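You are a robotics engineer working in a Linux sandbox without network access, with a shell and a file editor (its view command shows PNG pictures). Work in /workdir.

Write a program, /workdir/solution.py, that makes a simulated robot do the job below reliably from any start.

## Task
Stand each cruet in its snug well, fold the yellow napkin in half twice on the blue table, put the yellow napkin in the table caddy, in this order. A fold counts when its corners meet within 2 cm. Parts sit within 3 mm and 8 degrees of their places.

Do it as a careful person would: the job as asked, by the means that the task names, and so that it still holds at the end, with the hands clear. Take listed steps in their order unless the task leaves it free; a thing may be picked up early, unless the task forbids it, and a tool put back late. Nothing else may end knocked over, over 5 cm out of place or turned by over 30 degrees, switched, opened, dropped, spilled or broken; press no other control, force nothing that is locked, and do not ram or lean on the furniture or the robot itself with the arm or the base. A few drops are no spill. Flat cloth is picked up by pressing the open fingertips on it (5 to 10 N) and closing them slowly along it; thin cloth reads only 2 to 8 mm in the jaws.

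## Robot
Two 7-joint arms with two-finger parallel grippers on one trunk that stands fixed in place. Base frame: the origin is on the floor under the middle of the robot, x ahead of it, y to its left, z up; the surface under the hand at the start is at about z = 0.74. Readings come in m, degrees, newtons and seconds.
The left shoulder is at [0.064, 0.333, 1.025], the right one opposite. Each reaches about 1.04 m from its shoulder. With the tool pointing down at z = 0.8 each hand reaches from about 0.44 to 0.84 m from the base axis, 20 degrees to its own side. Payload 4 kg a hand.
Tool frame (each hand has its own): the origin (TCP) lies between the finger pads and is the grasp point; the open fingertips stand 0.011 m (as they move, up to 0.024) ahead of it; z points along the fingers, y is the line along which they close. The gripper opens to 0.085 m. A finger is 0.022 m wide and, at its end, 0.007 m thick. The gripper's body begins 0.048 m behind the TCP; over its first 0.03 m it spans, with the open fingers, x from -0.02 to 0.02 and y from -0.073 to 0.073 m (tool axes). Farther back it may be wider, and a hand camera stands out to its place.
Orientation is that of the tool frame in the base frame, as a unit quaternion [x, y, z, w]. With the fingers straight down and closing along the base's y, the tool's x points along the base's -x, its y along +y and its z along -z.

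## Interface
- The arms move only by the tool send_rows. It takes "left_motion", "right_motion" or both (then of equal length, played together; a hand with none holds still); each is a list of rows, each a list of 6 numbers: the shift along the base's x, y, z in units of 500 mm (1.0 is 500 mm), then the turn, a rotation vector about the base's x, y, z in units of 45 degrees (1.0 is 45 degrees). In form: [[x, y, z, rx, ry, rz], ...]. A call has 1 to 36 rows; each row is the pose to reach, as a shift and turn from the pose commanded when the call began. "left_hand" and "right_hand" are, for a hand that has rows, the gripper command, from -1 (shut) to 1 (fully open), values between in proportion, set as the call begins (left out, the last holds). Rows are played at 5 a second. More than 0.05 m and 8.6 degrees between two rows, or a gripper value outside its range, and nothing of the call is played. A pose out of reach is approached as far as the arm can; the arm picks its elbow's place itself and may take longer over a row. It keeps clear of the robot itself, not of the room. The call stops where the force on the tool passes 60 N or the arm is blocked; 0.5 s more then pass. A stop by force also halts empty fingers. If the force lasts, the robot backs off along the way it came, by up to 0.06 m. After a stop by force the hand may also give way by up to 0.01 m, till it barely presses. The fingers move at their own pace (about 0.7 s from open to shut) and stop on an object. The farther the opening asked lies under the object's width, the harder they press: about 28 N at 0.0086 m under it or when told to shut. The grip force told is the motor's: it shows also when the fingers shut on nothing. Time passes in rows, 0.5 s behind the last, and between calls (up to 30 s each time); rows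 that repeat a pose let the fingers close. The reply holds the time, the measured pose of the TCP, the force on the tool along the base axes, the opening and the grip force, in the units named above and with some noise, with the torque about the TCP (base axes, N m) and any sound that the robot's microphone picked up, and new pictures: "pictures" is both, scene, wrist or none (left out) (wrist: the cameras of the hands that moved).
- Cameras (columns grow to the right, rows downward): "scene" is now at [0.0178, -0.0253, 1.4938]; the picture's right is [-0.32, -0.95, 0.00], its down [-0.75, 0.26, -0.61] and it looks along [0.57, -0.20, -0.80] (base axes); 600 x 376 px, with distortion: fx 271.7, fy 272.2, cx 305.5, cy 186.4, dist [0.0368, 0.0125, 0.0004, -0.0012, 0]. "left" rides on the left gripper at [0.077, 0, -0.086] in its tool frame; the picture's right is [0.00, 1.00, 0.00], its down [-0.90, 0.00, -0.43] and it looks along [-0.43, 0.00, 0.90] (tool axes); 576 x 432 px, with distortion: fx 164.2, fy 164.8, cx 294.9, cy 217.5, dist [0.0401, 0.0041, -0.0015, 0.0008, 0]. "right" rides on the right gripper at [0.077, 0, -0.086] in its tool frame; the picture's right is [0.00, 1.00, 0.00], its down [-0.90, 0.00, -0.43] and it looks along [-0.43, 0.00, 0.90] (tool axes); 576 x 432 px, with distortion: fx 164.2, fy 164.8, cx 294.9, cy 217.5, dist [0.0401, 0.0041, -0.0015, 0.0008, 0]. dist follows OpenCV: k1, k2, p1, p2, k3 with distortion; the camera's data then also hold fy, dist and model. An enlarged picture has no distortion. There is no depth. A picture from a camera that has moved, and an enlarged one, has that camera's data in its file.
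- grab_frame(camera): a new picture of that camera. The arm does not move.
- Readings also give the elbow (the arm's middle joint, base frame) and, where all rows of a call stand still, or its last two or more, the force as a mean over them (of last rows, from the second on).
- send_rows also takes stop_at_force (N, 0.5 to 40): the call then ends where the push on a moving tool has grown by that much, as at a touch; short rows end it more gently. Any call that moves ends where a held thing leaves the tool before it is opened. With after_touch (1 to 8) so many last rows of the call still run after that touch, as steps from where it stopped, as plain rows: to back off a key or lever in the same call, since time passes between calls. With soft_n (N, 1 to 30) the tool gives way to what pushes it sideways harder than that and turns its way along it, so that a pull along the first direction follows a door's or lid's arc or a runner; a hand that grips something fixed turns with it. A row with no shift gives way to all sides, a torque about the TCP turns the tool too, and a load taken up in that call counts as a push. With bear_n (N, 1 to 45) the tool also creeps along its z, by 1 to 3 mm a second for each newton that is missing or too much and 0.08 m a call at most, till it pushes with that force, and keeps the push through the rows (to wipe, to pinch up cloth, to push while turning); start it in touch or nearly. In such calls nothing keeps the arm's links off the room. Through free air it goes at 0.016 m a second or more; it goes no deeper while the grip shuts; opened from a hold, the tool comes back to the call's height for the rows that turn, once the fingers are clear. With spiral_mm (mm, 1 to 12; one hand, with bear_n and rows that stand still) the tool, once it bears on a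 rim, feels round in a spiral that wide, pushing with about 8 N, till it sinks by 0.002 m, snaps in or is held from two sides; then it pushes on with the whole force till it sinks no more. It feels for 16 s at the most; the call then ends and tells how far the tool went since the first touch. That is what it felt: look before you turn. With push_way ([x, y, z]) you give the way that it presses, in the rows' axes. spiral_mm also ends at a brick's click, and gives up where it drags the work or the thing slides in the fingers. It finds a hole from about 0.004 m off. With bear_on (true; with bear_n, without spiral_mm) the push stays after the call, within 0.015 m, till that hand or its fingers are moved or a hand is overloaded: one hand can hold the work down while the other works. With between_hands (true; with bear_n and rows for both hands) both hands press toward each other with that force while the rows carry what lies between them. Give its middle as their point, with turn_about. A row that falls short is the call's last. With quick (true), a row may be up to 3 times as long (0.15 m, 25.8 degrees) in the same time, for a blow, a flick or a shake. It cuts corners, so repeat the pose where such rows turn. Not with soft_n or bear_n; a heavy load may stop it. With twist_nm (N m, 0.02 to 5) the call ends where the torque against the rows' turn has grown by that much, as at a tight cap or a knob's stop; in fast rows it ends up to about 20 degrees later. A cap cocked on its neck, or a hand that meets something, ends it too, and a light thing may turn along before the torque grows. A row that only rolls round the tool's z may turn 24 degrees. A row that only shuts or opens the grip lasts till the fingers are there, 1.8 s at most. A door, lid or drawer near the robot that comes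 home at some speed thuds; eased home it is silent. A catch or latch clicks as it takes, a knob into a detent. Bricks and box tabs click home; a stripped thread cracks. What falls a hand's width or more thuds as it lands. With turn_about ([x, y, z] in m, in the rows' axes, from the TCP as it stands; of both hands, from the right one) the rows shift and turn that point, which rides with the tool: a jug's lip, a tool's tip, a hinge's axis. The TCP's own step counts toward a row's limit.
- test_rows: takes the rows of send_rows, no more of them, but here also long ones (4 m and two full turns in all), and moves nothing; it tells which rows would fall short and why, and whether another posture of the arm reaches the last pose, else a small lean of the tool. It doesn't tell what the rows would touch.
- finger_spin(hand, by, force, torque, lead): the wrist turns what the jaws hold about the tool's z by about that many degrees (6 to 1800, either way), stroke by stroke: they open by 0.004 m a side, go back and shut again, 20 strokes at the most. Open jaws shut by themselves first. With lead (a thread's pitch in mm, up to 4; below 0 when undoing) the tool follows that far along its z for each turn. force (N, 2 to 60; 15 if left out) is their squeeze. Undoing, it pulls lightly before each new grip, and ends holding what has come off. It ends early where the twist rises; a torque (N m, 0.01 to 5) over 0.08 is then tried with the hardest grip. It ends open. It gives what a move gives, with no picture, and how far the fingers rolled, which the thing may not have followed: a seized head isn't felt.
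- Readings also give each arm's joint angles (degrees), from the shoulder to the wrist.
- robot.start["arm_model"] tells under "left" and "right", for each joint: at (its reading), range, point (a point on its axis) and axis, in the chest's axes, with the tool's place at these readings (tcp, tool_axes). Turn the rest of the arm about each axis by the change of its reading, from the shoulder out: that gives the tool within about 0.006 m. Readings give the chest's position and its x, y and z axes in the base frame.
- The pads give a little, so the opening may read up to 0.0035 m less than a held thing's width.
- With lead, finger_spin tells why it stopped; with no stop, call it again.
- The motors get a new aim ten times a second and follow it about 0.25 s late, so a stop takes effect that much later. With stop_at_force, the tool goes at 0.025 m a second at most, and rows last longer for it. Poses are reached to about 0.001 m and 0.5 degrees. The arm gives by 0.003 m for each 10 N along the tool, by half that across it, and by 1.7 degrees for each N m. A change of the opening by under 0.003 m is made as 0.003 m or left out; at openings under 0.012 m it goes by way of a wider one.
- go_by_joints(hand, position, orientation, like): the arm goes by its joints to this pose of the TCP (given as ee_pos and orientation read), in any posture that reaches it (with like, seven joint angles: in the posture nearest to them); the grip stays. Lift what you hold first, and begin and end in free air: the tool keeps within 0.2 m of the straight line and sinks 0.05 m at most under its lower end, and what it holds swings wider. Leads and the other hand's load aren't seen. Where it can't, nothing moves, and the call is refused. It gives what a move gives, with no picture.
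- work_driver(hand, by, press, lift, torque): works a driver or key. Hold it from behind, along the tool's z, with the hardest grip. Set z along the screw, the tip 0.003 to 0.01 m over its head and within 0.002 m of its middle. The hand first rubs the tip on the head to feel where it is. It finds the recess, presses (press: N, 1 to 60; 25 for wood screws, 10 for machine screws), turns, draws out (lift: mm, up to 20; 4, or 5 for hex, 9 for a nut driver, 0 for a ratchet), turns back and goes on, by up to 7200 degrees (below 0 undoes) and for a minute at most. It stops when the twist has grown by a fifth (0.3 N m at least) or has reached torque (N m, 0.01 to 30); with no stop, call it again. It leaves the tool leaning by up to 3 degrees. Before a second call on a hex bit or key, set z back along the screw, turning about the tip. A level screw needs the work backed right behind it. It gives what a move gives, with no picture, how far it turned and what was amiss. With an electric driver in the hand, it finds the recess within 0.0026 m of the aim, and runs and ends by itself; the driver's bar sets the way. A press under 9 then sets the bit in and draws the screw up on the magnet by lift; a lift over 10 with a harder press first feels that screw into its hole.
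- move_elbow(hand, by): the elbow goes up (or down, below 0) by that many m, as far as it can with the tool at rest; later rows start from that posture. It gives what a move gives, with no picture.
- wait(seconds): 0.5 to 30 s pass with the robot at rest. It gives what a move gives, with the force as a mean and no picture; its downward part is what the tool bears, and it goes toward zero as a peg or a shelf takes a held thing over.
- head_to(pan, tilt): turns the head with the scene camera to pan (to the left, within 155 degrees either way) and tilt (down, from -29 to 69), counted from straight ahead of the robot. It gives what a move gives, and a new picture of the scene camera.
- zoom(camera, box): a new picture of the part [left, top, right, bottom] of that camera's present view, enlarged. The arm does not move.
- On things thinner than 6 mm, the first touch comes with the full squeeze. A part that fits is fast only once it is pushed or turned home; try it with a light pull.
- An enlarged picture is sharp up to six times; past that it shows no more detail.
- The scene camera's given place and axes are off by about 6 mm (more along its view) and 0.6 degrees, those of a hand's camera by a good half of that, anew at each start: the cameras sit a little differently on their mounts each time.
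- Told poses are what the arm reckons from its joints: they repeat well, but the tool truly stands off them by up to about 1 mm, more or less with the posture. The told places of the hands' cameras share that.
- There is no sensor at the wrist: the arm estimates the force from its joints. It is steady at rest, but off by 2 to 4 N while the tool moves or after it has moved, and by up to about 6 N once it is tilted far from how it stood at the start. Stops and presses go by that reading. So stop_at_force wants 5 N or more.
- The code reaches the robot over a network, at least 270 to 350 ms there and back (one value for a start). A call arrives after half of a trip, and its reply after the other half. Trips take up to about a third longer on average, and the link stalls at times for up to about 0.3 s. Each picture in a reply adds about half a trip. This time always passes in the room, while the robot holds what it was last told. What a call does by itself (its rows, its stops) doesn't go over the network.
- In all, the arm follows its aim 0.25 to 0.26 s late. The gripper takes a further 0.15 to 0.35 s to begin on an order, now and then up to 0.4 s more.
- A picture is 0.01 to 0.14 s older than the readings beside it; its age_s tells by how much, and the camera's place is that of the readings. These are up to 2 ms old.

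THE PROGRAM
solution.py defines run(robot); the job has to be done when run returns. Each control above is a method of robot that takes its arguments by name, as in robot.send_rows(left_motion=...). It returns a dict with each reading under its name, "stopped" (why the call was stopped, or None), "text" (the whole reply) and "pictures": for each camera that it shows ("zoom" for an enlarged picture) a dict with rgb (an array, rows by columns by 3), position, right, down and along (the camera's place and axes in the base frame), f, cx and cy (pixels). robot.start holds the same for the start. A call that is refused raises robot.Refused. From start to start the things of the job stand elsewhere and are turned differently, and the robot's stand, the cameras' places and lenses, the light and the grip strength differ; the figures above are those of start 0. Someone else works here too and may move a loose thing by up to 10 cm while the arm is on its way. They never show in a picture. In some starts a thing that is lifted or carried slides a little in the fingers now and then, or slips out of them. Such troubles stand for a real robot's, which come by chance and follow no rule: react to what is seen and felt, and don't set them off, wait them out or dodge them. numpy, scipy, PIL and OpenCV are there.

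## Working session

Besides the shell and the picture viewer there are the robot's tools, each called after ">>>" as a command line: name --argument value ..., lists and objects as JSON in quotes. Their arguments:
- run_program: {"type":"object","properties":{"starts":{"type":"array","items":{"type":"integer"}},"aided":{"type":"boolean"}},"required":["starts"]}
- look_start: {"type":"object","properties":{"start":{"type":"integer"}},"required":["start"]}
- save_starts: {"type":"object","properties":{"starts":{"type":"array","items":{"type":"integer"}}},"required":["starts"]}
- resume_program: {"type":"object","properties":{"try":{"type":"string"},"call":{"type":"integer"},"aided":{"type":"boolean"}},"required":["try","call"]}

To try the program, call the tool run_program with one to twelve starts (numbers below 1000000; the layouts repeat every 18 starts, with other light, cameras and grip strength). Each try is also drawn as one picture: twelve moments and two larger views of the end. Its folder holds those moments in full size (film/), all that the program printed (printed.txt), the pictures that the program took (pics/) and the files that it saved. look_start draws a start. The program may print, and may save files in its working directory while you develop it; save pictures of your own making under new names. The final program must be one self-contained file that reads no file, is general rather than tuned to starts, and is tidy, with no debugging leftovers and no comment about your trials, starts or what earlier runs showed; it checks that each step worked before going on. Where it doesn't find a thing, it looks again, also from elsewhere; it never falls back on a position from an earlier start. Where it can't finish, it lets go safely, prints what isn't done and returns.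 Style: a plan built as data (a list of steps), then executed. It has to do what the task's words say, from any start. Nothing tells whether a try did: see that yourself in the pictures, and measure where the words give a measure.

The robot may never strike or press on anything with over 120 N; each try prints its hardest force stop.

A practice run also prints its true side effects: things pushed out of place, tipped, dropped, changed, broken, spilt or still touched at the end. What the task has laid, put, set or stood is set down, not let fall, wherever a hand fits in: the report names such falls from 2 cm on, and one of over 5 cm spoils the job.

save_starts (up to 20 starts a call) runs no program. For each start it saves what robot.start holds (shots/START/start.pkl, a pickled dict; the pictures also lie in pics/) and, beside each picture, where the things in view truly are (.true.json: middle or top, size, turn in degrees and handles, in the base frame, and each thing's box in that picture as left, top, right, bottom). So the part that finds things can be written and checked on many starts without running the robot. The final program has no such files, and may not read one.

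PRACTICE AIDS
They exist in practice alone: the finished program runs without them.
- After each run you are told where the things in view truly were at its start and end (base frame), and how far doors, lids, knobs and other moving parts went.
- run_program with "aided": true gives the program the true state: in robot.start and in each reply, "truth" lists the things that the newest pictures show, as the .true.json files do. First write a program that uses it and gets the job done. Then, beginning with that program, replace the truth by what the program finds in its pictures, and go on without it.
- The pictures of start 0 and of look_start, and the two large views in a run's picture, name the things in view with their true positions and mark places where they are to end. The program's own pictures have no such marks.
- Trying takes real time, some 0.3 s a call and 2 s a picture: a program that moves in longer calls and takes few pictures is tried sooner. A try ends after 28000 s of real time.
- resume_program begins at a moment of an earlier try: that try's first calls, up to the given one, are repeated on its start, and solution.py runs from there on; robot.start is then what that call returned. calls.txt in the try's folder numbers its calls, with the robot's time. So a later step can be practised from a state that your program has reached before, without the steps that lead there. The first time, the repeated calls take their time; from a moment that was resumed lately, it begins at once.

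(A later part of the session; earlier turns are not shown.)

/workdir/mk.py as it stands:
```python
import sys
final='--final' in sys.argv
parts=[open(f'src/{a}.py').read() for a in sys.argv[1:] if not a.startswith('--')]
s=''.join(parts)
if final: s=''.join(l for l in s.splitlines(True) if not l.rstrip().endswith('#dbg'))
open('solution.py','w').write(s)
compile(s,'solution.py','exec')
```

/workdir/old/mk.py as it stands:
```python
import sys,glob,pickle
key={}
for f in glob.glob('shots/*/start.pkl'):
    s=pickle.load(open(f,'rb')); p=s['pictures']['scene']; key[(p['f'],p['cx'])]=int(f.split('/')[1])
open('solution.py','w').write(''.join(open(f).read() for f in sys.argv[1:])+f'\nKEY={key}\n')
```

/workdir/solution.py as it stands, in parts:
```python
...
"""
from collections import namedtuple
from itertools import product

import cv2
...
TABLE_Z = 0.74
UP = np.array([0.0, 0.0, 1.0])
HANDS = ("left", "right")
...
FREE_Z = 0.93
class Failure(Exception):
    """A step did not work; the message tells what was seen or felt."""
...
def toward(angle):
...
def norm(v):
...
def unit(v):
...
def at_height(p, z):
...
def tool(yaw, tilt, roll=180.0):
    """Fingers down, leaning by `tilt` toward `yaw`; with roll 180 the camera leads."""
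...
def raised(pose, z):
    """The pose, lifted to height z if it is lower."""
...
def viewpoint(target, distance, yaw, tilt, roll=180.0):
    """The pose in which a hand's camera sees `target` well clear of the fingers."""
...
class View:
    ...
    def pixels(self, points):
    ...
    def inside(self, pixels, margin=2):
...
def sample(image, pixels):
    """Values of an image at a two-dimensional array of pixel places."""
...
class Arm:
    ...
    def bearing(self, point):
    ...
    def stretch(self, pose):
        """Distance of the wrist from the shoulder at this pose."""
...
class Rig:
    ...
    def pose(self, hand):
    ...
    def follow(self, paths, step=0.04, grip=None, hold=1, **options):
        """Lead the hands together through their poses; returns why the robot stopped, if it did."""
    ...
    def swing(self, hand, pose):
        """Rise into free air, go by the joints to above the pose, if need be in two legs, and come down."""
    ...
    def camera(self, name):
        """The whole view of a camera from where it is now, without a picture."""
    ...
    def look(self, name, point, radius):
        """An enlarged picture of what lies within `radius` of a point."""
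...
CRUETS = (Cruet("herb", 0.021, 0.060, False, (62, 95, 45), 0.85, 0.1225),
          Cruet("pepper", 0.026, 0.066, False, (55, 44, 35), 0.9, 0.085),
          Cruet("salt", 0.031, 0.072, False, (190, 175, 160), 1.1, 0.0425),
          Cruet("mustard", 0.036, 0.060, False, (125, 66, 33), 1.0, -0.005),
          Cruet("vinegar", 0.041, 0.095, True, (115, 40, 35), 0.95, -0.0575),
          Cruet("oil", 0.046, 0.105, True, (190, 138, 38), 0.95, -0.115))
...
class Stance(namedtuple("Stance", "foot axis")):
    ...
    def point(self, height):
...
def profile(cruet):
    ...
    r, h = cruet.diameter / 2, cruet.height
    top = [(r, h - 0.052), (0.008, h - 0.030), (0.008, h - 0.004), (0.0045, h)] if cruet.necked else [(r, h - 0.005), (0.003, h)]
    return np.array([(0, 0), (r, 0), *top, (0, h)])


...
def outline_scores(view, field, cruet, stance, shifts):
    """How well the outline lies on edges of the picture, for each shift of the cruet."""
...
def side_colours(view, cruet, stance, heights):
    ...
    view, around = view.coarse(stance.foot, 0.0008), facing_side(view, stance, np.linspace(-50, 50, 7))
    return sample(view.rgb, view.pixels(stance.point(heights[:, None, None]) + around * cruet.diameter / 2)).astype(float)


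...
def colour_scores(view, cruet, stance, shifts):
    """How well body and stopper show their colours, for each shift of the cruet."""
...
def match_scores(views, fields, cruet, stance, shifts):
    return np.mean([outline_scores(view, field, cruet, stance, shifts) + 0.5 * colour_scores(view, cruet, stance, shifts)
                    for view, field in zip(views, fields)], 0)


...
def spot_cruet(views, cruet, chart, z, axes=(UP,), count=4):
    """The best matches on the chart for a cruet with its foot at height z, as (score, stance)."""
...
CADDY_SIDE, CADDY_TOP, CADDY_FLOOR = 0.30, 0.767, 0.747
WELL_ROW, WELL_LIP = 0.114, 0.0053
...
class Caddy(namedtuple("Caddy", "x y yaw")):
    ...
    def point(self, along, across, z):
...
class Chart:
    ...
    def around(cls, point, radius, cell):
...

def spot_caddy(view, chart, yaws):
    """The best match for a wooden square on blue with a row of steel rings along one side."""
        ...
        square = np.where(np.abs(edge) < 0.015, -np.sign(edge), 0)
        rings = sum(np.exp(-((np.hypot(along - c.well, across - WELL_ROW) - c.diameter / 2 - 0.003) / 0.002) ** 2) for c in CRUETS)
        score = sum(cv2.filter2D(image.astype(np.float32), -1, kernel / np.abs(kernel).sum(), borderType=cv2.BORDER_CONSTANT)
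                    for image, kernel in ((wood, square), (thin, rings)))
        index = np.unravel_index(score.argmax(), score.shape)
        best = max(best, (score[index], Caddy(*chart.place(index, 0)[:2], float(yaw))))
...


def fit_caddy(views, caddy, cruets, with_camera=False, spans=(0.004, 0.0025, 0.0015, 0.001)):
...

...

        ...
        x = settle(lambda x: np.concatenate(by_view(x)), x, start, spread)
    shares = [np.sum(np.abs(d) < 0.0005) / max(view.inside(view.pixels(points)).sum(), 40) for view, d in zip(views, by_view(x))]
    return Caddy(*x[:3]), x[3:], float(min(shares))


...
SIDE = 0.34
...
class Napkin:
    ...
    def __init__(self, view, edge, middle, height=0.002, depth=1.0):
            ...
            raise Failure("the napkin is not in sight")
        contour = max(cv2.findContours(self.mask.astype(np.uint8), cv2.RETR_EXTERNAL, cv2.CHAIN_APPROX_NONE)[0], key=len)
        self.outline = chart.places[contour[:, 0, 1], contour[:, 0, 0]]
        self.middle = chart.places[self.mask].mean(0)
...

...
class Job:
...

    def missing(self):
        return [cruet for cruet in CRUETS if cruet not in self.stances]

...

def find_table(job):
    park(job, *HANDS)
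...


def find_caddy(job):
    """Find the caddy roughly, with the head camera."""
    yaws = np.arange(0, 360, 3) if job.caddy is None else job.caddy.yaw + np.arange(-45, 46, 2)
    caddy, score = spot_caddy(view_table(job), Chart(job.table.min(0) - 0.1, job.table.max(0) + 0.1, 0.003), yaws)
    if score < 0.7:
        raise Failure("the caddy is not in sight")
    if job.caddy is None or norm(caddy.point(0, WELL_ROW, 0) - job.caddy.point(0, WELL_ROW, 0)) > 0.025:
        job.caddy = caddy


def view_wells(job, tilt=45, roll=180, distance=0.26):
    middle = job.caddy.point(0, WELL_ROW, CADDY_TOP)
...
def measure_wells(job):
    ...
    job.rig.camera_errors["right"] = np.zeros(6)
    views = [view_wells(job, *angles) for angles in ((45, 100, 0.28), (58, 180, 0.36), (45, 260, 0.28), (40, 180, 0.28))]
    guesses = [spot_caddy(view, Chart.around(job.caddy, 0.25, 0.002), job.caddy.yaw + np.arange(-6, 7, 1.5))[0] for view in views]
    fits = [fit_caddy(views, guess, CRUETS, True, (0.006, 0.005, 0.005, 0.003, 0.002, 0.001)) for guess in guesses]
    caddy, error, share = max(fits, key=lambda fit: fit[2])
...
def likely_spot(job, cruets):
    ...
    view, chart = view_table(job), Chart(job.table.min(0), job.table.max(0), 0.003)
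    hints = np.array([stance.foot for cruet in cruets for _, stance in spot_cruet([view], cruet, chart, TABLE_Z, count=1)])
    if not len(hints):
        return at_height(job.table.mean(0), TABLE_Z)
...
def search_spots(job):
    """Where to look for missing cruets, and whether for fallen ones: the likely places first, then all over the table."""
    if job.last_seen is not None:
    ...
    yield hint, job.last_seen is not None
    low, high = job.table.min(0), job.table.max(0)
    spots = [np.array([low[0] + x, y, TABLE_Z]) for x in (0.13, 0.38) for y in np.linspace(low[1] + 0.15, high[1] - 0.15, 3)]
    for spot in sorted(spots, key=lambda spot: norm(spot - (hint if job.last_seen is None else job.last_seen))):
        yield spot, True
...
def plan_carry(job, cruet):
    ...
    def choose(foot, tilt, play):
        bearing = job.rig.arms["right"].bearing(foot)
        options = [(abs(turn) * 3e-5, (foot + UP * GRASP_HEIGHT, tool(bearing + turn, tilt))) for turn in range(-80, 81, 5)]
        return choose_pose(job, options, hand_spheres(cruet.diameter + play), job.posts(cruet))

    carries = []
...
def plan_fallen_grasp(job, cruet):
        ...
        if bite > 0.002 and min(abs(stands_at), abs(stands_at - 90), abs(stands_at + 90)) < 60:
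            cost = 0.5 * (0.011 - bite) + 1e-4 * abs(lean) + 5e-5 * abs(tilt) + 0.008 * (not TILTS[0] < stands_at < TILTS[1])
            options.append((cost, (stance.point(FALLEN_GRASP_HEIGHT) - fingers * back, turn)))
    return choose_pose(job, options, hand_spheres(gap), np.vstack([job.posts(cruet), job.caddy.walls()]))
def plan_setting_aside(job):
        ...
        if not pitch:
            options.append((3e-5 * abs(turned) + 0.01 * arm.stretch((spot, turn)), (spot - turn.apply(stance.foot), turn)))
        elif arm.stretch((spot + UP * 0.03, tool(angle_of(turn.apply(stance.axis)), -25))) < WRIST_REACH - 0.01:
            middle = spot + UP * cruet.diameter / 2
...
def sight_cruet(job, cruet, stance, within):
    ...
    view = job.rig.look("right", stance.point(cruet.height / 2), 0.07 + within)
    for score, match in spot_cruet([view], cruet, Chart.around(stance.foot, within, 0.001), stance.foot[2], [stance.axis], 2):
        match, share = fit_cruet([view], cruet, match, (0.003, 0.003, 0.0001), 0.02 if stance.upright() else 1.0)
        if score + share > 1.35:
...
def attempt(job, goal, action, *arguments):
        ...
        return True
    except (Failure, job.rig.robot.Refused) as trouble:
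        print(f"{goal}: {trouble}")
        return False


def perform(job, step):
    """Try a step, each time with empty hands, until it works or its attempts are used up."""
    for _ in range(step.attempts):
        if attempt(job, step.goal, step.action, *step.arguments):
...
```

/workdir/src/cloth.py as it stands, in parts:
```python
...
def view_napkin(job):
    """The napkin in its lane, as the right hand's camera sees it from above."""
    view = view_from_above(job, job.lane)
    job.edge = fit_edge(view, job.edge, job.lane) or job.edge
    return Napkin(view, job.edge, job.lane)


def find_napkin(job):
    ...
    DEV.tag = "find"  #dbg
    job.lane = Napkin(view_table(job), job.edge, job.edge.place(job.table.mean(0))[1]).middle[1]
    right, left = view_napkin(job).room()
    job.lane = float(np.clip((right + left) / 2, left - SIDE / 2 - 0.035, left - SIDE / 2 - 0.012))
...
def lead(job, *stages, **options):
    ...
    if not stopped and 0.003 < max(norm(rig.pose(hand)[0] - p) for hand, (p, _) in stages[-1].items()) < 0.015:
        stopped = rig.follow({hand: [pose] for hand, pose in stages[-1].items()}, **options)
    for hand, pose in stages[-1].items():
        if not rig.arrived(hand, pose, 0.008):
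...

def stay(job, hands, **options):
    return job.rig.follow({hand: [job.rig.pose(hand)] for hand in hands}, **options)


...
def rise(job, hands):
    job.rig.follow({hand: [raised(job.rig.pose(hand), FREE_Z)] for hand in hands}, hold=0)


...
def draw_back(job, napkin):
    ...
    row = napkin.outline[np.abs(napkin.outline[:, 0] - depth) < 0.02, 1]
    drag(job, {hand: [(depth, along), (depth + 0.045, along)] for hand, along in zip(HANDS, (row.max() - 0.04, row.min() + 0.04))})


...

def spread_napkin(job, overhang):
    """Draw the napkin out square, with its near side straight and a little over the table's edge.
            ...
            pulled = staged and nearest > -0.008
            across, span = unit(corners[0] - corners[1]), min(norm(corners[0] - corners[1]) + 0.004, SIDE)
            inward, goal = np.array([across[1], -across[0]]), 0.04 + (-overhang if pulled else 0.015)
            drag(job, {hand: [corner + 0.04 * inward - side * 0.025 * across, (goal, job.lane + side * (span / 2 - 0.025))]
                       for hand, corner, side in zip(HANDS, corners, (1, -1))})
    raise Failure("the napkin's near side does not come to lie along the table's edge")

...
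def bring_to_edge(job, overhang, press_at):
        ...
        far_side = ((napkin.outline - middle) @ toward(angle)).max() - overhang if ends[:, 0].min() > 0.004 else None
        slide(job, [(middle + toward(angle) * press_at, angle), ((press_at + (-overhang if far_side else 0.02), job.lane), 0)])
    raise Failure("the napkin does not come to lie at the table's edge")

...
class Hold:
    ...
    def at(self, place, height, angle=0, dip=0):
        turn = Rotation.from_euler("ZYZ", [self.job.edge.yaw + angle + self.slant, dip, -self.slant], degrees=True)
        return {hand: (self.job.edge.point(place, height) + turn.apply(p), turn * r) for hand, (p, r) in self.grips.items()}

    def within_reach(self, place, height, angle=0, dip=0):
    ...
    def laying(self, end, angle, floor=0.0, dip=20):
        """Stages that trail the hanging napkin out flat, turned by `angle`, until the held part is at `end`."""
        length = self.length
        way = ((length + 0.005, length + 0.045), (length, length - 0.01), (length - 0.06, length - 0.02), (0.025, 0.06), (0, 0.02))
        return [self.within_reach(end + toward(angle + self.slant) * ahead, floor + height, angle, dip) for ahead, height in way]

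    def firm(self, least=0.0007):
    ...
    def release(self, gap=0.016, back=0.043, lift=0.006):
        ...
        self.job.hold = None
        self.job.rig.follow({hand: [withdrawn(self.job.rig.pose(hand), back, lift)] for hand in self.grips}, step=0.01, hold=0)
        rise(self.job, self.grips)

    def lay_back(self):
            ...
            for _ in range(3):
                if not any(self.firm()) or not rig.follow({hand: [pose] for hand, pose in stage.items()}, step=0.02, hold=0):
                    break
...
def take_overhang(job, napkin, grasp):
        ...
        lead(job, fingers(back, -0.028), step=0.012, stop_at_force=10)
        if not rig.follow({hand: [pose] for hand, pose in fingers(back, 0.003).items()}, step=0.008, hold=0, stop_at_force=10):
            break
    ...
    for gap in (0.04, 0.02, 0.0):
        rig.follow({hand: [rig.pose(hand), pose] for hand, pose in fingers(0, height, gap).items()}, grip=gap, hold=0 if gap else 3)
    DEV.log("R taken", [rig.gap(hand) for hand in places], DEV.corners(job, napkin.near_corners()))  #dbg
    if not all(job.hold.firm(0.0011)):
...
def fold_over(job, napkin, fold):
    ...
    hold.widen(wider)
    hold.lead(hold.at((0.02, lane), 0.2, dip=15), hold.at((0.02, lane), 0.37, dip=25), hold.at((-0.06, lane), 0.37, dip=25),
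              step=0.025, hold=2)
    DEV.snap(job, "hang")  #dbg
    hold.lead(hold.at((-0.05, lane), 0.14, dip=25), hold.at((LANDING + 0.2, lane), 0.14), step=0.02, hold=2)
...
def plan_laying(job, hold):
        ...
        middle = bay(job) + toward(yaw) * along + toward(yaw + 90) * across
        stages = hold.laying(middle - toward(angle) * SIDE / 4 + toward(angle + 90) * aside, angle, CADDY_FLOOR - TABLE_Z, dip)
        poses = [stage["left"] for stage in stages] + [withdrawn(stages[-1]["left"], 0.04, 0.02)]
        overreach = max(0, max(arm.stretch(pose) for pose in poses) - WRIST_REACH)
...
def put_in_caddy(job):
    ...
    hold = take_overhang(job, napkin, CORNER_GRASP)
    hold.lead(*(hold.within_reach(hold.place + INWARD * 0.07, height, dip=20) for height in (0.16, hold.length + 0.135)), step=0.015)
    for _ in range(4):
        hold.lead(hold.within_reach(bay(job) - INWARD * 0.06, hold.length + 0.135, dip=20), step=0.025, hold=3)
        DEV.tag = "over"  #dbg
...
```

```bash
cd /workdir; cp -r src my/src_040; grep -h "^caddy" runs/03[5-8]*/log.txt | awk '{print $NF}' | sort -n | head -8 | tr '\n' ' '; python - <<'E'
def sub(f,*pairs):
    s=open(f'src/{f}.py').read()
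    for a,b in pairs:
        assert s.count(a)==1,(f,a,s.count(a))
        s=s.replace(a,b)
    open(f'src/{f}.py','w').write(s)
sub('core',("from collections import namedtuple\n","from collections import namedtuple\nfrom contextlib import suppress\n"))
sub('sight',
('''    top = [(r, h - 0.052), (0.008, h - 0.030), (0.008, h - 0.004), (0.0045, h)] if cruet.necked else [(r, h - 0.005), (0.003, h)]
    return np.array([(0, 0), (r, 0), *top, (0, h)])
''','''    neck, cap = [(r, h - 0.052), (0.008, h - 0.030), (0.008, h - 0.004), (0.0045, h)], [(r, h - 0.005), (0.003, h)]
    return np.array([(0, 0), (r, 0), *(neck if cruet.necked else cap), (0, h)])
'''),
('''    return sample(view.rgb, view.pixels(stance.point(heights[:, None, None]) + around * cruet.diameter / 2)).astype(float)
''','''    points = stance.point(heights[:, None, None]) + around * cruet.diameter / 2
    return sample(view.rgb, view.pixels(points)).astype(float)
'''),
('''    return np.mean([outline_scores(view, field, cruet, stance, shifts) + 0.5 * colour_scores(view, cruet, stance, shifts)
                    for view, field in zip(views, fields)], 0)
''','''    outlines = [outline_scores(view, field, cruet, stance, shifts) for view, field in zip(views, fields)]
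    return np.mean(outlines, 0) + 0.5 * np.mean([colour_scores(view, cruet, stance, shifts) for view in views], 0)
'''),
('''        rings = sum(np.exp(-((np.hypot(along - c.well, across - WELL_ROW) - c.diameter / 2 - 0.003) / 0.002) ** 2) for c in CRUETS)
        score = sum(cv2.filter2D(image.astype(np.float32), -1, kernel / np.abs(kernel).sum(), borderType=cv2.BORDER_CONSTANT)
                    for image, kernel in ((wood, square), (thin, rings)))
''','''        rings = sum(np.exp(-((np.hypot(along - c.well, across - WELL_ROW) - c.diameter / 2 - 0.003) / 0.002) ** 2)
                    for c in CRUETS)
        score = correlate(wood, square) + correlate(thin, rings)
'''),
('''def spot_caddy(view, chart, yaws):''','''def correlate(image, kernel):
    return cv2.filter2D(image.astype(np.float32), -1, kernel / np.abs(kernel).sum(), borderType=cv2.BORDER_CONSTANT)


def spot_caddy(view, chart, yaws):'''),
('''max(view.inside(view.pixels(points)).sum(), 40) for view, d in zip(views, by_view(x))]''','''max(view.inside(view.pixels(points)).sum(), 40)
              for view, d in zip(views, by_view(x))]'''))
sub('seen',
('''        contour = max(cv2.findContours(self.mask.astype(np.uint8), cv2.RETR_EXTERNAL, cv2.CHAIN_APPROX_NONE)[0], key=len)
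''','''        contours, _ = cv2.findContours(self.mask.astype(np.uint8), cv2.RETR_EXTERNAL, cv2.CHAIN_APPROX_NONE)
        contour = max(contours, key=len)
'''))
sub('cruets',
('''    views = [view_wells(job, *angles) for angles in ((45, 100, 0.28), (58, 180, 0.36), (45, 260, 0.28), (40, 180, 0.28))]
    guesses = [spot_caddy(view, Chart.around(job.caddy, 0.25, 0.002), job.caddy.yaw + np.arange(-6, 7, 1.5))[0] for view in views]
''','''    views = [view_wells(job, *way) for way in ((45, 100, 0.28), (58, 180, 0.36), (45, 260, 0.28), (40, 180, 0.28))]
    chart, yaws = Chart.around(job.caddy, 0.25, 0.002), job.caddy.yaw + np.arange(-6, 7, 1.5)
    guesses = [spot_caddy(view, chart, yaws)[0] for view in views]
'''),
('def view_wells(job, tilt=45, roll=180, distance=0.26):','def view_wells(job, tilt, roll, distance):'),
('''    hints = np.array([stance.foot for cruet in cruets for _, stance in spot_cruet([view], cruet, chart, TABLE_Z, count=1)])
''','''    matches = [match for cruet in cruets for match in spot_cruet([view], cruet, chart, TABLE_Z, count=1)]
    hints = np.array([stance.foot for _, stance in matches])
'''),
('"""Where to look for missing cruets, and whether for fallen ones: the likely places first, then all over the table."""','"""Where to look for missing cruets, and whether for fallen ones: likely places first, then all over the table."""'),
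('''    low, high = job.table.min(0), job.table.max(0)
    spots = [np.array([low[0] + x, y, TABLE_Z]) for x in (0.13, 0.38) for y in np.linspace(low[1] + 0.15, high[1] - 0.15, 3)]
    for spot in''','''    spots = job.spots(0.13) + job.spots(0.38)
    for spot in'''),
('''    def missing(self):''','''    def spots(self, inward):
        """Points on the left, the middle and the right of the table, so far inward from its near edge."""
        left, right, _, far = self.table
        return [at_height(left + (right - left) * s + unit(far - left) * inward, TABLE_Z) for s in (0.14, 0.5, 0.86)]

    def missing(self):'''),
('''        options = [(abs(turn) * 3e-5, (foot + UP * GRASP_HEIGHT, tool(bearing + turn, tilt))) for turn in range(-80, 81, 5)]
''','''        options = [(abs(turn) * 3e-5, (foot + UP * GRASP_HEIGHT, tool(bearing + turn, tilt)))
                   for turn in range(-80, 81, 5)]
'''),
('''            cost = 0.5 * (0.011 - bite) + 1e-4 * abs(lean) + 5e-5 * abs(tilt) + 0.008 * (not TILTS[0] < stands_at < TILTS[1])
''','''            needs_regrasp = not TILTS[0] < stands_at < TILTS[1]
            cost = 0.5 * (0.011 - bite) + 1e-4 * abs(lean) + 5e-5 * abs(tilt) + 0.008 * needs_regrasp
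'''),
('''            options.append((3e-5 * abs(turned) + 0.01 * arm.stretch((spot, turn)), (spot - turn.apply(stance.foot), turn)))
''','''            cost = 3e-5 * abs(turned) + 0.01 * arm.stretch((spot, turn))
            options.append((cost, (spot - turn.apply(stance.foot), turn)))
'''),
('''    for score, match in spot_cruet([view], cruet, Chart.around(stance.foot, within, 0.001), stance.foot[2], [stance.axis], 2):
''','''    chart = Chart.around(stance.foot, within, 0.001)
    for score, match in spot_cruet([view], cruet, chart, stance.foot[2], [stance.axis], 2):
'''),
('''def find_table(job):''','''def table_views(job):
    """Pictures in which to look for a thing: the head camera's, then the right hand's from above the table."""
    yield view_table(job)
    for spot in job.spots(0.25):
        job.rig.swing("right", viewpoint(spot, 0.42, job.rig.arms["right"].bearing(spot), 25))
        yield job.rig.look("right", spot, 0.35)


def find_table(job):'''),
('''    """Find the caddy roughly, with the head camera."""
    yaws = np.arange(0, 360, 3) if job.caddy is None else job.caddy.yaw + np.arange(-45, 46, 2)
    caddy, score = spot_caddy(view_table(job), Chart(job.table.min(0) - 0.1, job.table.max(0) + 0.1, 0.003), yaws)
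    DEV.log("caddy", caddy, score)  #dbg
    if score < 0.7:
        raise Failure("the caddy is not in sight")
''','''    """Find the caddy roughly; a closer measurement of it is kept unless it has moved since."""
    yaws = np.arange(0, 360, 3) if job.caddy is None else job.caddy.yaw + np.arange(-45, 46, 2)
    for view in table_views(job):
        caddy, score = spot_caddy(view, Chart(job.table.min(0) - 0.1, job.table.max(0) + 0.1, 0.003), yaws)
        DEV.log("caddy", caddy, score)  #dbg
        if score > 0.7:
            break
    else:
        raise Failure("the caddy is not in sight")
'''))
sub('cloth',
('''    """The napkin in its lane, as the right hand's camera sees it from above."""
    view = view_from_above(job, job.lane)
    job.edge = fit_edge(view, job.edge, job.lane) or job.edge
    return Napkin(view, job.edge, job.lane)
''','''    """The napkin as the right hand's camera sees it from above: in its lane, or else to either side of it."""
    for middle in job.lane + np.array([0, 0.25, -0.25]):
        view = view_from_above(job, middle)
        job.edge = fit_edge(view, job.edge, middle) or job.edge
        with suppress(Failure):
            return Napkin(view, job.edge, middle)
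    raise Failure("the napkin is not in sight")
'''),
('''    job.lane = Napkin(view_table(job), job.edge, job.edge.place(job.table.mean(0))[1]).middle[1]
''','''    job.lane = job.edge.place(job.table.mean(0))[1]
    with suppress(Failure):
        job.lane = Napkin(view_table(job), job.edge, job.lane).middle[1]
'''),
('''def stay(job, hands, **options):
    return job.rig.follow({hand: [job.rig.pose(hand)] for hand in hands}, **options)
''','''def go(job, stage, **options):
    """Lead the hands toward one stage; returns why the robot stopped, if it did."""
    return job.rig.follow({hand: [pose] for hand, pose in stage.items()}, **options)


def stay(job, hands, **options):
    return go(job, {hand: job.rig.pose(hand) for hand in hands}, **options)
'''),
('''        stopped = rig.follow({hand: [pose] for hand, pose in stages[-1].items()}, **options)
''','''        stopped = go(job, stages[-1], **options)
'''),
('''    job.rig.follow({hand: [raised(job.rig.pose(hand), FREE_Z)] for hand in hands}, hold=0)
''','''    go(job, {hand: raised(job.rig.pose(hand), FREE_Z) for hand in hands}, hold=0)
'''),
('''    drag(job, {hand: [(depth, along), (depth + 0.045, along)] for hand, along in zip(HANDS, (row.max() - 0.04, row.min() + 0.04))})
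''','''    ends = (row.max() - 0.04, row.min() + 0.04)
    drag(job, {hand: [(depth, along), (depth + 0.045, along)] for hand, along in zip(HANDS, ends)})
'''),
('''            across, span = unit(corners[0] - corners[1]), min(norm(corners[0] - corners[1]) + 0.004, SIDE)
            inward, goal = np.array([across[1], -across[0]]), 0.04 + (-overhang if pulled else 0.015)
            drag(job, {hand: [corner + 0.04 * inward - side * 0.025 * across, (goal, job.lane + side * (span / 2 - 0.025))]
                       for hand, corner, side in zip(HANDS, corners, (1, -1))})
''','''            draw_corners(job, corners, -overhang if pulled else 0.015)
'''),
('''def spread_napkin(job, overhang):''','''def draw_corners(job, corners, goal):
    """Draw both near corners to a line along the table's edge, at `goal` inward from it."""
    across, span = unit(corners[0] - corners[1]), min(norm(corners[0] - corners[1]) + 0.004, SIDE) / 2 - 0.025
    inward = np.array([across[1], -across[0]])
    drag(job, {hand: [corner + 0.04 * inward - side * 0.025 * across, (goal + 0.04, job.lane + side * span)]
               for hand, corner, side in zip(HANDS, corners, (1, -1))})


def spread_napkin(job, overhang):'''),
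('''        slide(job, [(middle + toward(angle) * press_at, angle), ((press_at + (-overhang if far_side else 0.02), job.lane), 0)])
''','''        goal = -overhang if far_side else 0.02
        slide(job, [(middle + toward(angle) * press_at, angle), ((goal + press_at, job.lane), 0)])
'''),
('''        return {hand: (self.job.edge.point(place, height) + turn.apply(p), turn * r) for hand, (p, r) in self.grips.items()}
''','''        origin = self.job.edge.point(place, height)
        return {hand: (origin + turn.apply(p), turn * r) for hand, (p, r) in self.grips.items()}
'''),
('''        length = self.length
        way = ((length + 0.005, length + 0.045), (length, length - 0.01), (length - 0.06, length - 0.02), (0.025, 0.06), (0, 0.02))
        return [self.within_reach(end + toward(angle + self.slant) * ahead, floor + height, angle, dip) for ahead, height in way]
''','''        hanging = self.length + np.array([(0.005, 0.045), (0, -0.01), (-0.06, -0.02)])
        return [self.within_reach(end + toward(angle + self.slant) * ahead, floor + height, angle, dip)
                for ahead, height in (*hanging, (0.025, 0.06), (0, 0.02))]
'''),
('''        self.job.rig.follow({hand: [withdrawn(self.job.rig.pose(hand), back, lift)] for hand in self.grips}, step=0.01, hold=0)
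''','''        go(self.job, {hand: withdrawn(self.job.rig.pose(hand), back, lift) for hand in self.grips}, step=0.01, hold=0)
'''),
('not rig.follow({hand: [pose] for hand, pose in stage.items()}, step=0.02, hold=0):','not go(self.job, stage, step=0.02, hold=0):'),
('if not rig.follow({hand: [pose] for hand, pose in fingers(back, 0.003).items()}, step=0.008, hold=0, stop_at_force=10):','if not go(job, fingers(back, 0.003), step=0.008, hold=0, stop_at_force=10):'),
('''        rig.follow({hand: [rig.pose(hand), pose] for hand, pose in fingers(0, height, gap).items()}, grip=gap, hold=0 if gap else 3)
''','''        paths = {hand: [rig.pose(hand), pose] for hand, pose in fingers(0, height, gap).items()}
        rig.follow(paths, grip=gap, hold=0 if gap else 3)
'''),
('''    hold.lead(hold.at((0.02, lane), 0.2, dip=15), hold.at((0.02, lane), 0.37, dip=25), hold.at((-0.06, lane), 0.37, dip=25),
              step=0.025, hold=2)
''','''    hold.lead(hold.at((0.02, lane), 0.2, dip=15), hold.at((0.02, lane), 0.37, dip=25),
              hold.at((-0.06, lane), 0.37, dip=25), step=0.025, hold=2)
'''),
('''        stages = hold.laying(middle - toward(angle) * SIDE / 4 + toward(angle + 90) * aside, angle, CADDY_FLOOR - TABLE_Z, dip)
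''','''        end = middle - toward(angle) * SIDE / 4 + toward(angle + 90) * aside
        stages = hold.laying(end, angle, CADDY_FLOOR - TABLE_Z, dip)
'''),
('''    hold.lead(*(hold.within_reach(hold.place + INWARD * 0.07, height, dip=20) for height in (0.16, hold.length + 0.135)), step=0.015)
''','''    high = hold.length + 0.135
    hold.lead(*(hold.within_reach(hold.place + INWARD * 0.07, height, dip=20) for height in (0.16, high)), step=0.015)
'''),
('hold.within_reach(bay(job) - INWARD * 0.06, hold.length + 0.135, dip=20)','hold.within_reach(bay(job) - INWARD * 0.06, high, dip=20)'))
sub('main',
('''    except (Failure, job.rig.robot.Refused) as trouble:
        print(f"{goal}: {trouble}")
        DEV.log("R FAIL", goal, trouble)  #dbg
        return False
''','''    except (Failure, job.rig.robot.Refused) as trouble:
        print(f"{goal}: {trouble}")
        DEV.log("R FAIL", goal, trouble)  #dbg
    except (ValueError, IndexError, cv2.error) as trouble:
        print(f"{goal}: a picture showed too little to work with ({trouble})")
        import traceback; DEV.log("R FAIL", traceback.format_exc())  #dbg
    return False
'''))
E
python mk.py core sight seen cruets cloth main --final; awk 'length>120' solution.py | cut -c1-150; python t_unused.py; sed -n '/^def update_caddy/,/^def plan_laying/p' src/cloth.py | head -3
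```

```text
0.8498976 0.94554234 0.97470874 0.9939978 1.0348127 1.0563018 1.0621207 1.092349 unused ['__init__']
attrs []
def update_caddy(job, view, partial=False):
    """Find the caddy in a hand camera's picture; returns how far it has moved, as far as that view can tell."""
    caddy, score = spot_caddy(view, Chart.around(job.caddy, 0.32, 0.002), job.caddy.yaw + np.arange(-21, 22, 1.5))
```

```bash
cd /workdir && python mk.py core sight seen cruets cloth main --final && wc -l solution.py && python -c "import ast;ast.parse(open('solution.py').read())" && ls runs | tail -5 && head -c 3000 solution.py
```

```text
1918 solution.py
040_start404
040_start405
040_start406
040_start408
040_start413
"""Stand six cruets in their wells, fold the napkin in half twice and lay it in the caddy.

Lengths are in metres and angles in degrees, in the robot's base frame. A pose is a pair of a
position and a rotation. The plan is a list of steps, built in `build_plan` and worked off in `run`.
"""
from collections import namedtuple
from contextlib import suppress
from itertools import product

import cv2
import numpy as np
from scipy import ndimage
from scipy.optimize import least_squares
from scipy.spatial.transform import Rotation

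TABLE_Z = 0.74
UP = np.array([0.0, 0.0, 1.0])
HANDS = ("left", "right")
FULL_GAP = 0.085
WRIST_TO_TCP = 0.3095
WRIST_REACH = 0.70
HAND_CAMERA = np.array([0.077, 0.0, -0.086])
FREE_Z = 0.93


class Failure(Exception):
    """A step did not work; the message tells what was seen or felt."""


# ---------------------------------------------------------------- geometry

def heading(angle):
    """Level unit vector (or vectors) at `angle` from the base's x axis."""
    a = np.radians(angle)
    return np.stack([np.cos(a), np.sin(a), np.zeros_like(a)], -1)


def toward(angle):
    return heading(angle)[..., :2]


def angle_of(v):
    return float(np.degrees(np.arctan2(v[1], v[0])))


def wrap(angle):
    return (angle + 180.0) % 360.0 - 180.0


def norm(v):
    return np.linalg.norm(v, axis=-1)


def unit(v):
    return v / np.maximum(norm(v), 1e-12)[..., None]


def at_height(p, z):
    return np.array([p[0], p[1], z], float)


def tool(yaw, tilt, roll=180.0):
    """Fingers down, leaning by `tilt` toward `yaw`; with roll 180 the camera leads."""
    return Rotation.from_euler("ZYZ", [yaw, 180.0 - tilt, roll], degrees=True)


def yaw_of(turn):
    return angle_of(turn.apply([1, 0, 0]))


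def tilt_of(axis):
    """The tool's tilt at which a direction, given in tool axes, points straight up."""
    return angle_of((-axis[2], axis[0]))


def raised(pose, z):
    """The pose, lifted to height z if it is lower."""
    return at_height(pose[0], max(z, pose[0][2])), pose[1]


def viewpoint(target, distance, yaw, tilt, roll=180.0):
    """The pose in which a hand's camera sees `target` well clear of the fingers."""
    turn = tool(yaw, tilt, roll)
    return target - turn.apply(HAND_CAMERA + UP * distance), turn


def tip_reach(gap):
    """How far the fingertips stand ahead of the TCP at this opening."""
    return 0.024 - 0.013 * (gap / FULL_GAP) ** 2


# ---------------------------------------------------------------- pictures

class View:
    """An enlarged, distortion-free picture with its pinhole camera."""

    def __init__(self, rgb, origin, axes, focal, centre):
        self.rgb, self.origin, self.axes, self.focal, self.centre = rgb, origin, axes, focal, centre

    def corrected(self, error):
        """The same picture with the camera shifted by error[:3] and turned by error[3:]."""
        axes = Rotation.from_rotvec(error[3:]).as_matrix() @ self.axes
        return View(self.rgb, self.origin + error[:3] @ self.axes, axes, sel
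```

>>> run_program --starts '[414,415,416,417]'

```text
start 414: the program ran to its end; ended at 2136 s after 520 calls; force stops 0; side effects: none; picture: runs/041_start414/film.png
truly, at the start (base frame, m): table caddy middle [0.61, 0.027, 0.753], turned -91.0 degrees; oil cruet middle [0.687, -0.572, 0.798], turned 10.0 degrees; vinegar cruet middle [0.732, -0.641, 0.793], turned -144.0 degrees; mustard cruet middle [0.613, -0.571, 0.776], turned 31.0 degrees; salt cruet middle [0.618, -0.639, 0.782], turned -41.0 degrees; pepper cruet middle [0.552, -0.595, 0.779], turned -15.0 degrees; herb cruet middle [0.484, -0.691, 0.77], turned -21.0 degrees; yellow napkin middle [0.66, -0.336, 0.749], its own corners [[0.79, -0.19, 0.741], [0.648, -0.19, 0.741], [0.512, -0.48, 0.741], [0.683, -0.476, 0.741]], 48% lying open; blue table top [0.813, -0.26, 0.74], turned -90.0 degrees; table caddy top [0.577, 0.028, 0.747], turned -91.0 degrees; cork tray middle [0.628, -0.61, 0.747], turned -90.0 degrees
truly, at the end (base frame, m): table caddy middle [0.624, 0.041, 0.753], turned -91.0 degrees; oil cruet middle [0.731, 0.138, 0.819], turned 91.0 degrees; vinegar cruet middle [0.74, 0.09, 0.797], turned -29.0 degrees; mustard cruet middle [0.739, 0.045, 0.777], turned 143.0 degrees; salt cruet middle [0.738, -0.003, 0.783], turned 95.0 degrees; pepper cruet middle [0.736, -0.045, 0.78], turned 91.0 degrees; herb cruet middle [0.737, -0.083, 0.777], turned 40.0 degrees; yellow napkin middle [0.66, -0.336, 0.749], its own corners [[0.79, -0.19, 0.741], [0.648, -0.19, 0.741], [0.512, -0.48, 0.741], [0.683, -0.476, 0.741]], 48% lying open; blue table top [0.813, -0.26, 0.74], turned -90.0 degrees; table caddy top [0.59, 0.041, 0.747], turned -91.0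 degrees; cork tray middle [0.628, -0.61, 0.747], turned -90.0 degrees
truly, parts that move: radio tuning knob turns from 0 (shut) to 270 (open) degrees: 0 at the start, 0 to 0 on the way, 0 at the end; radio volume knob turns from 0 (shut) to 270 (open) degrees: 0 at the start, 0 to 0 on the way, 0 at the end
stand cruet 6 of 6 in its well: the oil cruet is not seen in its well
stand cruet 6 of 6 in its well: not found: oil
stand cruet 6 of 6 in its well: not found: oil
stand cruet 6 of 6 in its well: not found: oil
stand cruet 6 of 6 in its well: not found: oil
stand cruet 6 of 6 in its well: not found: oil
stand cruet 6 of 6 in its well: not found: oil
stand cruet 6 of 6 in its well: not found: oil
Not done: stand cruet 6 of 6 in its well; find the napkin; fold the napkin in half; check the first fold; turn the folded napkin; fold the napkin in half again; check the second fold; put the napkin in the caddy; check the napkin in the caddy; take the hands away

start 415: the program ran to its end; ended at 782 s after 295 calls; force stops 0; side effects: none; picture: runs/041_start415/film.png
truly, at the start (base frame, m): table caddy middle [0.687, 0.048, 0.753], turned 0.0 degrees; oil cruet middle [0.695, -0.572, 0.798], turned -94.0 degrees; vinegar cruet middle [0.69, -0.652, 0.793], turned -94.0 degrees; mustard cruet middle [0.616, -0.566, 0.776], turned -94.0 degrees; salt cruet middle [0.643, -0.623, 0.782], turned -2.0 degrees; pepper cruet middle [0.538, -0.601, 0.779], turned -118.0 degrees; herb cruet middle [0.567, -0.671, 0.776], turned 74.0 degrees; yellow napkin middle [0.655, -0.335, 0.749], its own corners [[0.786, -0.19, 0.741], [0.643, -0.19, 0.741], [0.507, -0.478, 0.741], [0.679, -0.474, 0.741]], 47% lying open; blue table top [0.813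, -0.26, 0.74], turned -90.0 degrees; table caddy top [0.687, 0.015, 0.747], turned 0.0 degrees; cork tray middle [0.613, -0.606, 0.747], turned -94.0 degrees
truly, at the end (base frame, m): table caddy middle [0.686, 0.047, 0.753], turned 1.0 degrees; oil cruet middle [0.569, 0.161, 0.799], turned -48.0 degrees; vinegar cruet middle [0.627, 0.162, 0.794], turned -71.0 degrees; mustard cruet middle [0.679, 0.161, 0.777], turned -48.0 degrees; salt cruet middle [0.727, 0.162, 0.783], turned 51.0 degrees; pepper cruet middle [0.769, 0.163, 0.78], turned -88.0 degrees; herb cruet middle [0.806, 0.164, 0.777], turned 140.0 degrees; yellow napkin middle [0.684, 0.015, 0.75], its own corners [[0.603, 0.098, 0.749], [0.607, 0.091, 0.748], [0.605, 0.091, 0.751], [0.603, 0.093, 0.75]], 26% lying open; blue table top [0.813, -0.26, 0.74], turned -90.0 degrees; table caddy top [0.687, 0.013, 0.747], turned 1.0 degrees
truly, parts that move: radio tuning knob turns from 0 (shut) to 270 (open) degrees: 0 at the start, 0 to 0 on the way, 0 at the end; radio volume knob turns from 0 (shut) to 270 (open) degrees: 0 at the start, 0 to 0 on the way, 0 at the end; right buffet top drawer slides from 0 (shut) to 290 (open) mm: 0 at the start, 0 to 0 on the way, 0 at the end
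Done: the cruets stand in their wells and the folded napkin lies in the caddy.

start 416: the program ran to its end; ended at 737 s after 288 calls; force stops 0; side effects: none; picture: runs/041_start416/film.png
truly, at the start (base frame, m): table caddy middle [0.612, -0.044, 0.753], turned -88.0 degrees; oil cruet middle [0.665, -0.692, 0.798], turned -123.0 degrees; vinegar cruet middle [0.677, -0.759, 0.793], turned -2.0 degrees; mustard cruet middle [0.578, -0.67, 0.776], turned -90.0 degrees; salt cruet middle [0.429, -0.674, 0.776], turned -113.0 degrees; pepper cruet middle [0.487, -0.761, 0.779], turned -2.0 degrees; herb cruet middle [0.598, -0.734, 0.776], turned -51.0 degrees; yellow napkin middle [0.559, -0.448, 0.749], its own corners [[0.651, -0.274, 0.741], [0.508, -0.31, 0.741], [0.45, -0.62, 0.741], [0.617, -0.576, 0.741]], 47% lying open; blue table top [0.763, -0.36, 0.74], turned -90.0 degrees; table caddy top [0.579, -0.046, 0.747], turned -88.0 degrees
truly, at the end (base frame, m): table caddy middle [0.612, -0.044, 0.753], turned -88.0 degrees; oil cruet middle [0.724, 0.075, 0.799], turned -39.0 degrees; vinegar cruet middle [0.725, 0.018, 0.794], turned 58.0 degrees; mustard cruet middle [0.728, -0.034, 0.777], turned 27.0 degrees; salt cruet middle [0.729, -0.081, 0.783], turned 15.0 degrees; pepper cruet middle [0.73, -0.125, 0.78], turned 122.0 degrees; herb cruet middle [0.732, -0.162, 0.777], turned 4.0 degrees; yellow napkin middle [0.572, -0.044, 0.75], its own corners [[0.487, 0.036, 0.748], [0.495, 0.033, 0.748], [0.492, 0.035, 0.75], [0.49, 0.033, 0.75]], 27% lying open; blue table top [0.763, -0.36, 0.74], turned -90.0 degrees; table caddy top [0.579, -0.045, 0.747], turned -88.0 degrees; cork tray middle [0.578,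 -0.71, 0.747], turned -90.0 degrees
truly, parts that move: radio tuning knob turns from 0 (shut) to 270 (open) degrees: 0 at the start, 0 to 0 on the way, 0 at the end; radio volume knob turns from 0 (shut) to 270 (open) degrees: 0 at the start, 0 to 0 on the way, 0 at the end; right buffet top drawer slides from 0 (shut) to 290 (open) mm: 0 at the start, 0 to 0 on the way, 0 at the end
Done: the cruets stand in their wells and the folded napkin lies in the caddy.

start 417: the program ran to its end; ended at 733 s after 284 calls; force stops 0; side effects: none; picture: runs/041_start417/film.png
truly, at the start (base frame, m): table caddy middle [0.658, -0.036, 0.753], turned 12.0 degrees; oil cruet middle [0.679, -0.676, 0.798], turned -97.0 degrees; vinegar cruet middle [0.659, -0.766, 0.793], turned -76.0 degrees; mustard cruet middle [0.6, -0.666, 0.776], turned -97.0 degrees; salt cruet middle [0.505, -0.65, 0.782], turned -77.0 degrees; pepper cruet middle [0.628, -0.609, 0.773], turned 49.0 degrees; herb cruet middle [0.511, -0.736, 0.776], turned -97.0 degrees; yellow napkin middle [0.602, -0.414, 0.749], its own corners [[0.707, -0.247, 0.741], [0.564, -0.273, 0.741], [0.477, -0.578, 0.741], [0.649, -0.547, 0.741]], 47% lying open; blue table top [0.763, -0.36, 0.74], turned -90.0 degrees; table caddy top [0.665, -0.068, 0.747], turned 12.0 degrees; cork tray middle [0.595, -0.706, 0.747], turned -97.0 degrees
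truly, at the end (base frame, m): table caddy middle [0.658, -0.036, 0.753], turned 12.0 degrees; oil cruet middle [0.52, 0.051, 0.799], turned -33.0 degrees; vinegar cruet middle [0.575, 0.064, 0.794], turned -13.0 degrees; mustard cruet middle [0.627, 0.076, 0.777], turned -29.0 degrees; salt cruet middle [0.674, 0.086, 0.783], turned -15.0 degrees; pepper cruet middle [0.715, 0.096, 0.78], turned 113.0 degrees; herb cruet middle [0.751, 0.103, 0.777], turned -23.0 degrees; yellow napkin middle [0.652, -0.063, 0.75], its own corners [[0.559, 0.002, 0.748], [0.562, -0.009, 0.748], [0.564, 0.006, 0.751], [0.559, 0.001, 0.75]], 27% lying open; blue table top [0.763, -0.36, 0.74], turned -90.0 degrees; table caddy top [0.665, -0.068, 0.747], turned 12.0 degrees; cork tray middle [0.595, -0.706, 0.747], turned -97.0 degrees
truly, parts that move: radio tuning knob turns from 0 (shut) to 270 (open) degrees: 0 at the start, 0 to 0 on the way, 0 at the end; radio volume knob turns from 0 (shut) to 270 (open) degrees: 0 at the start, 0 to 0 on the way, 0 at the end; right buffet top drawer slides from 0 (shut) to 290 (open) mm: 0 at the start, 0 to 0 on the way, 0 at the end
Done: the cruets stand in their wells and the folded napkin lies in the caddy.
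```

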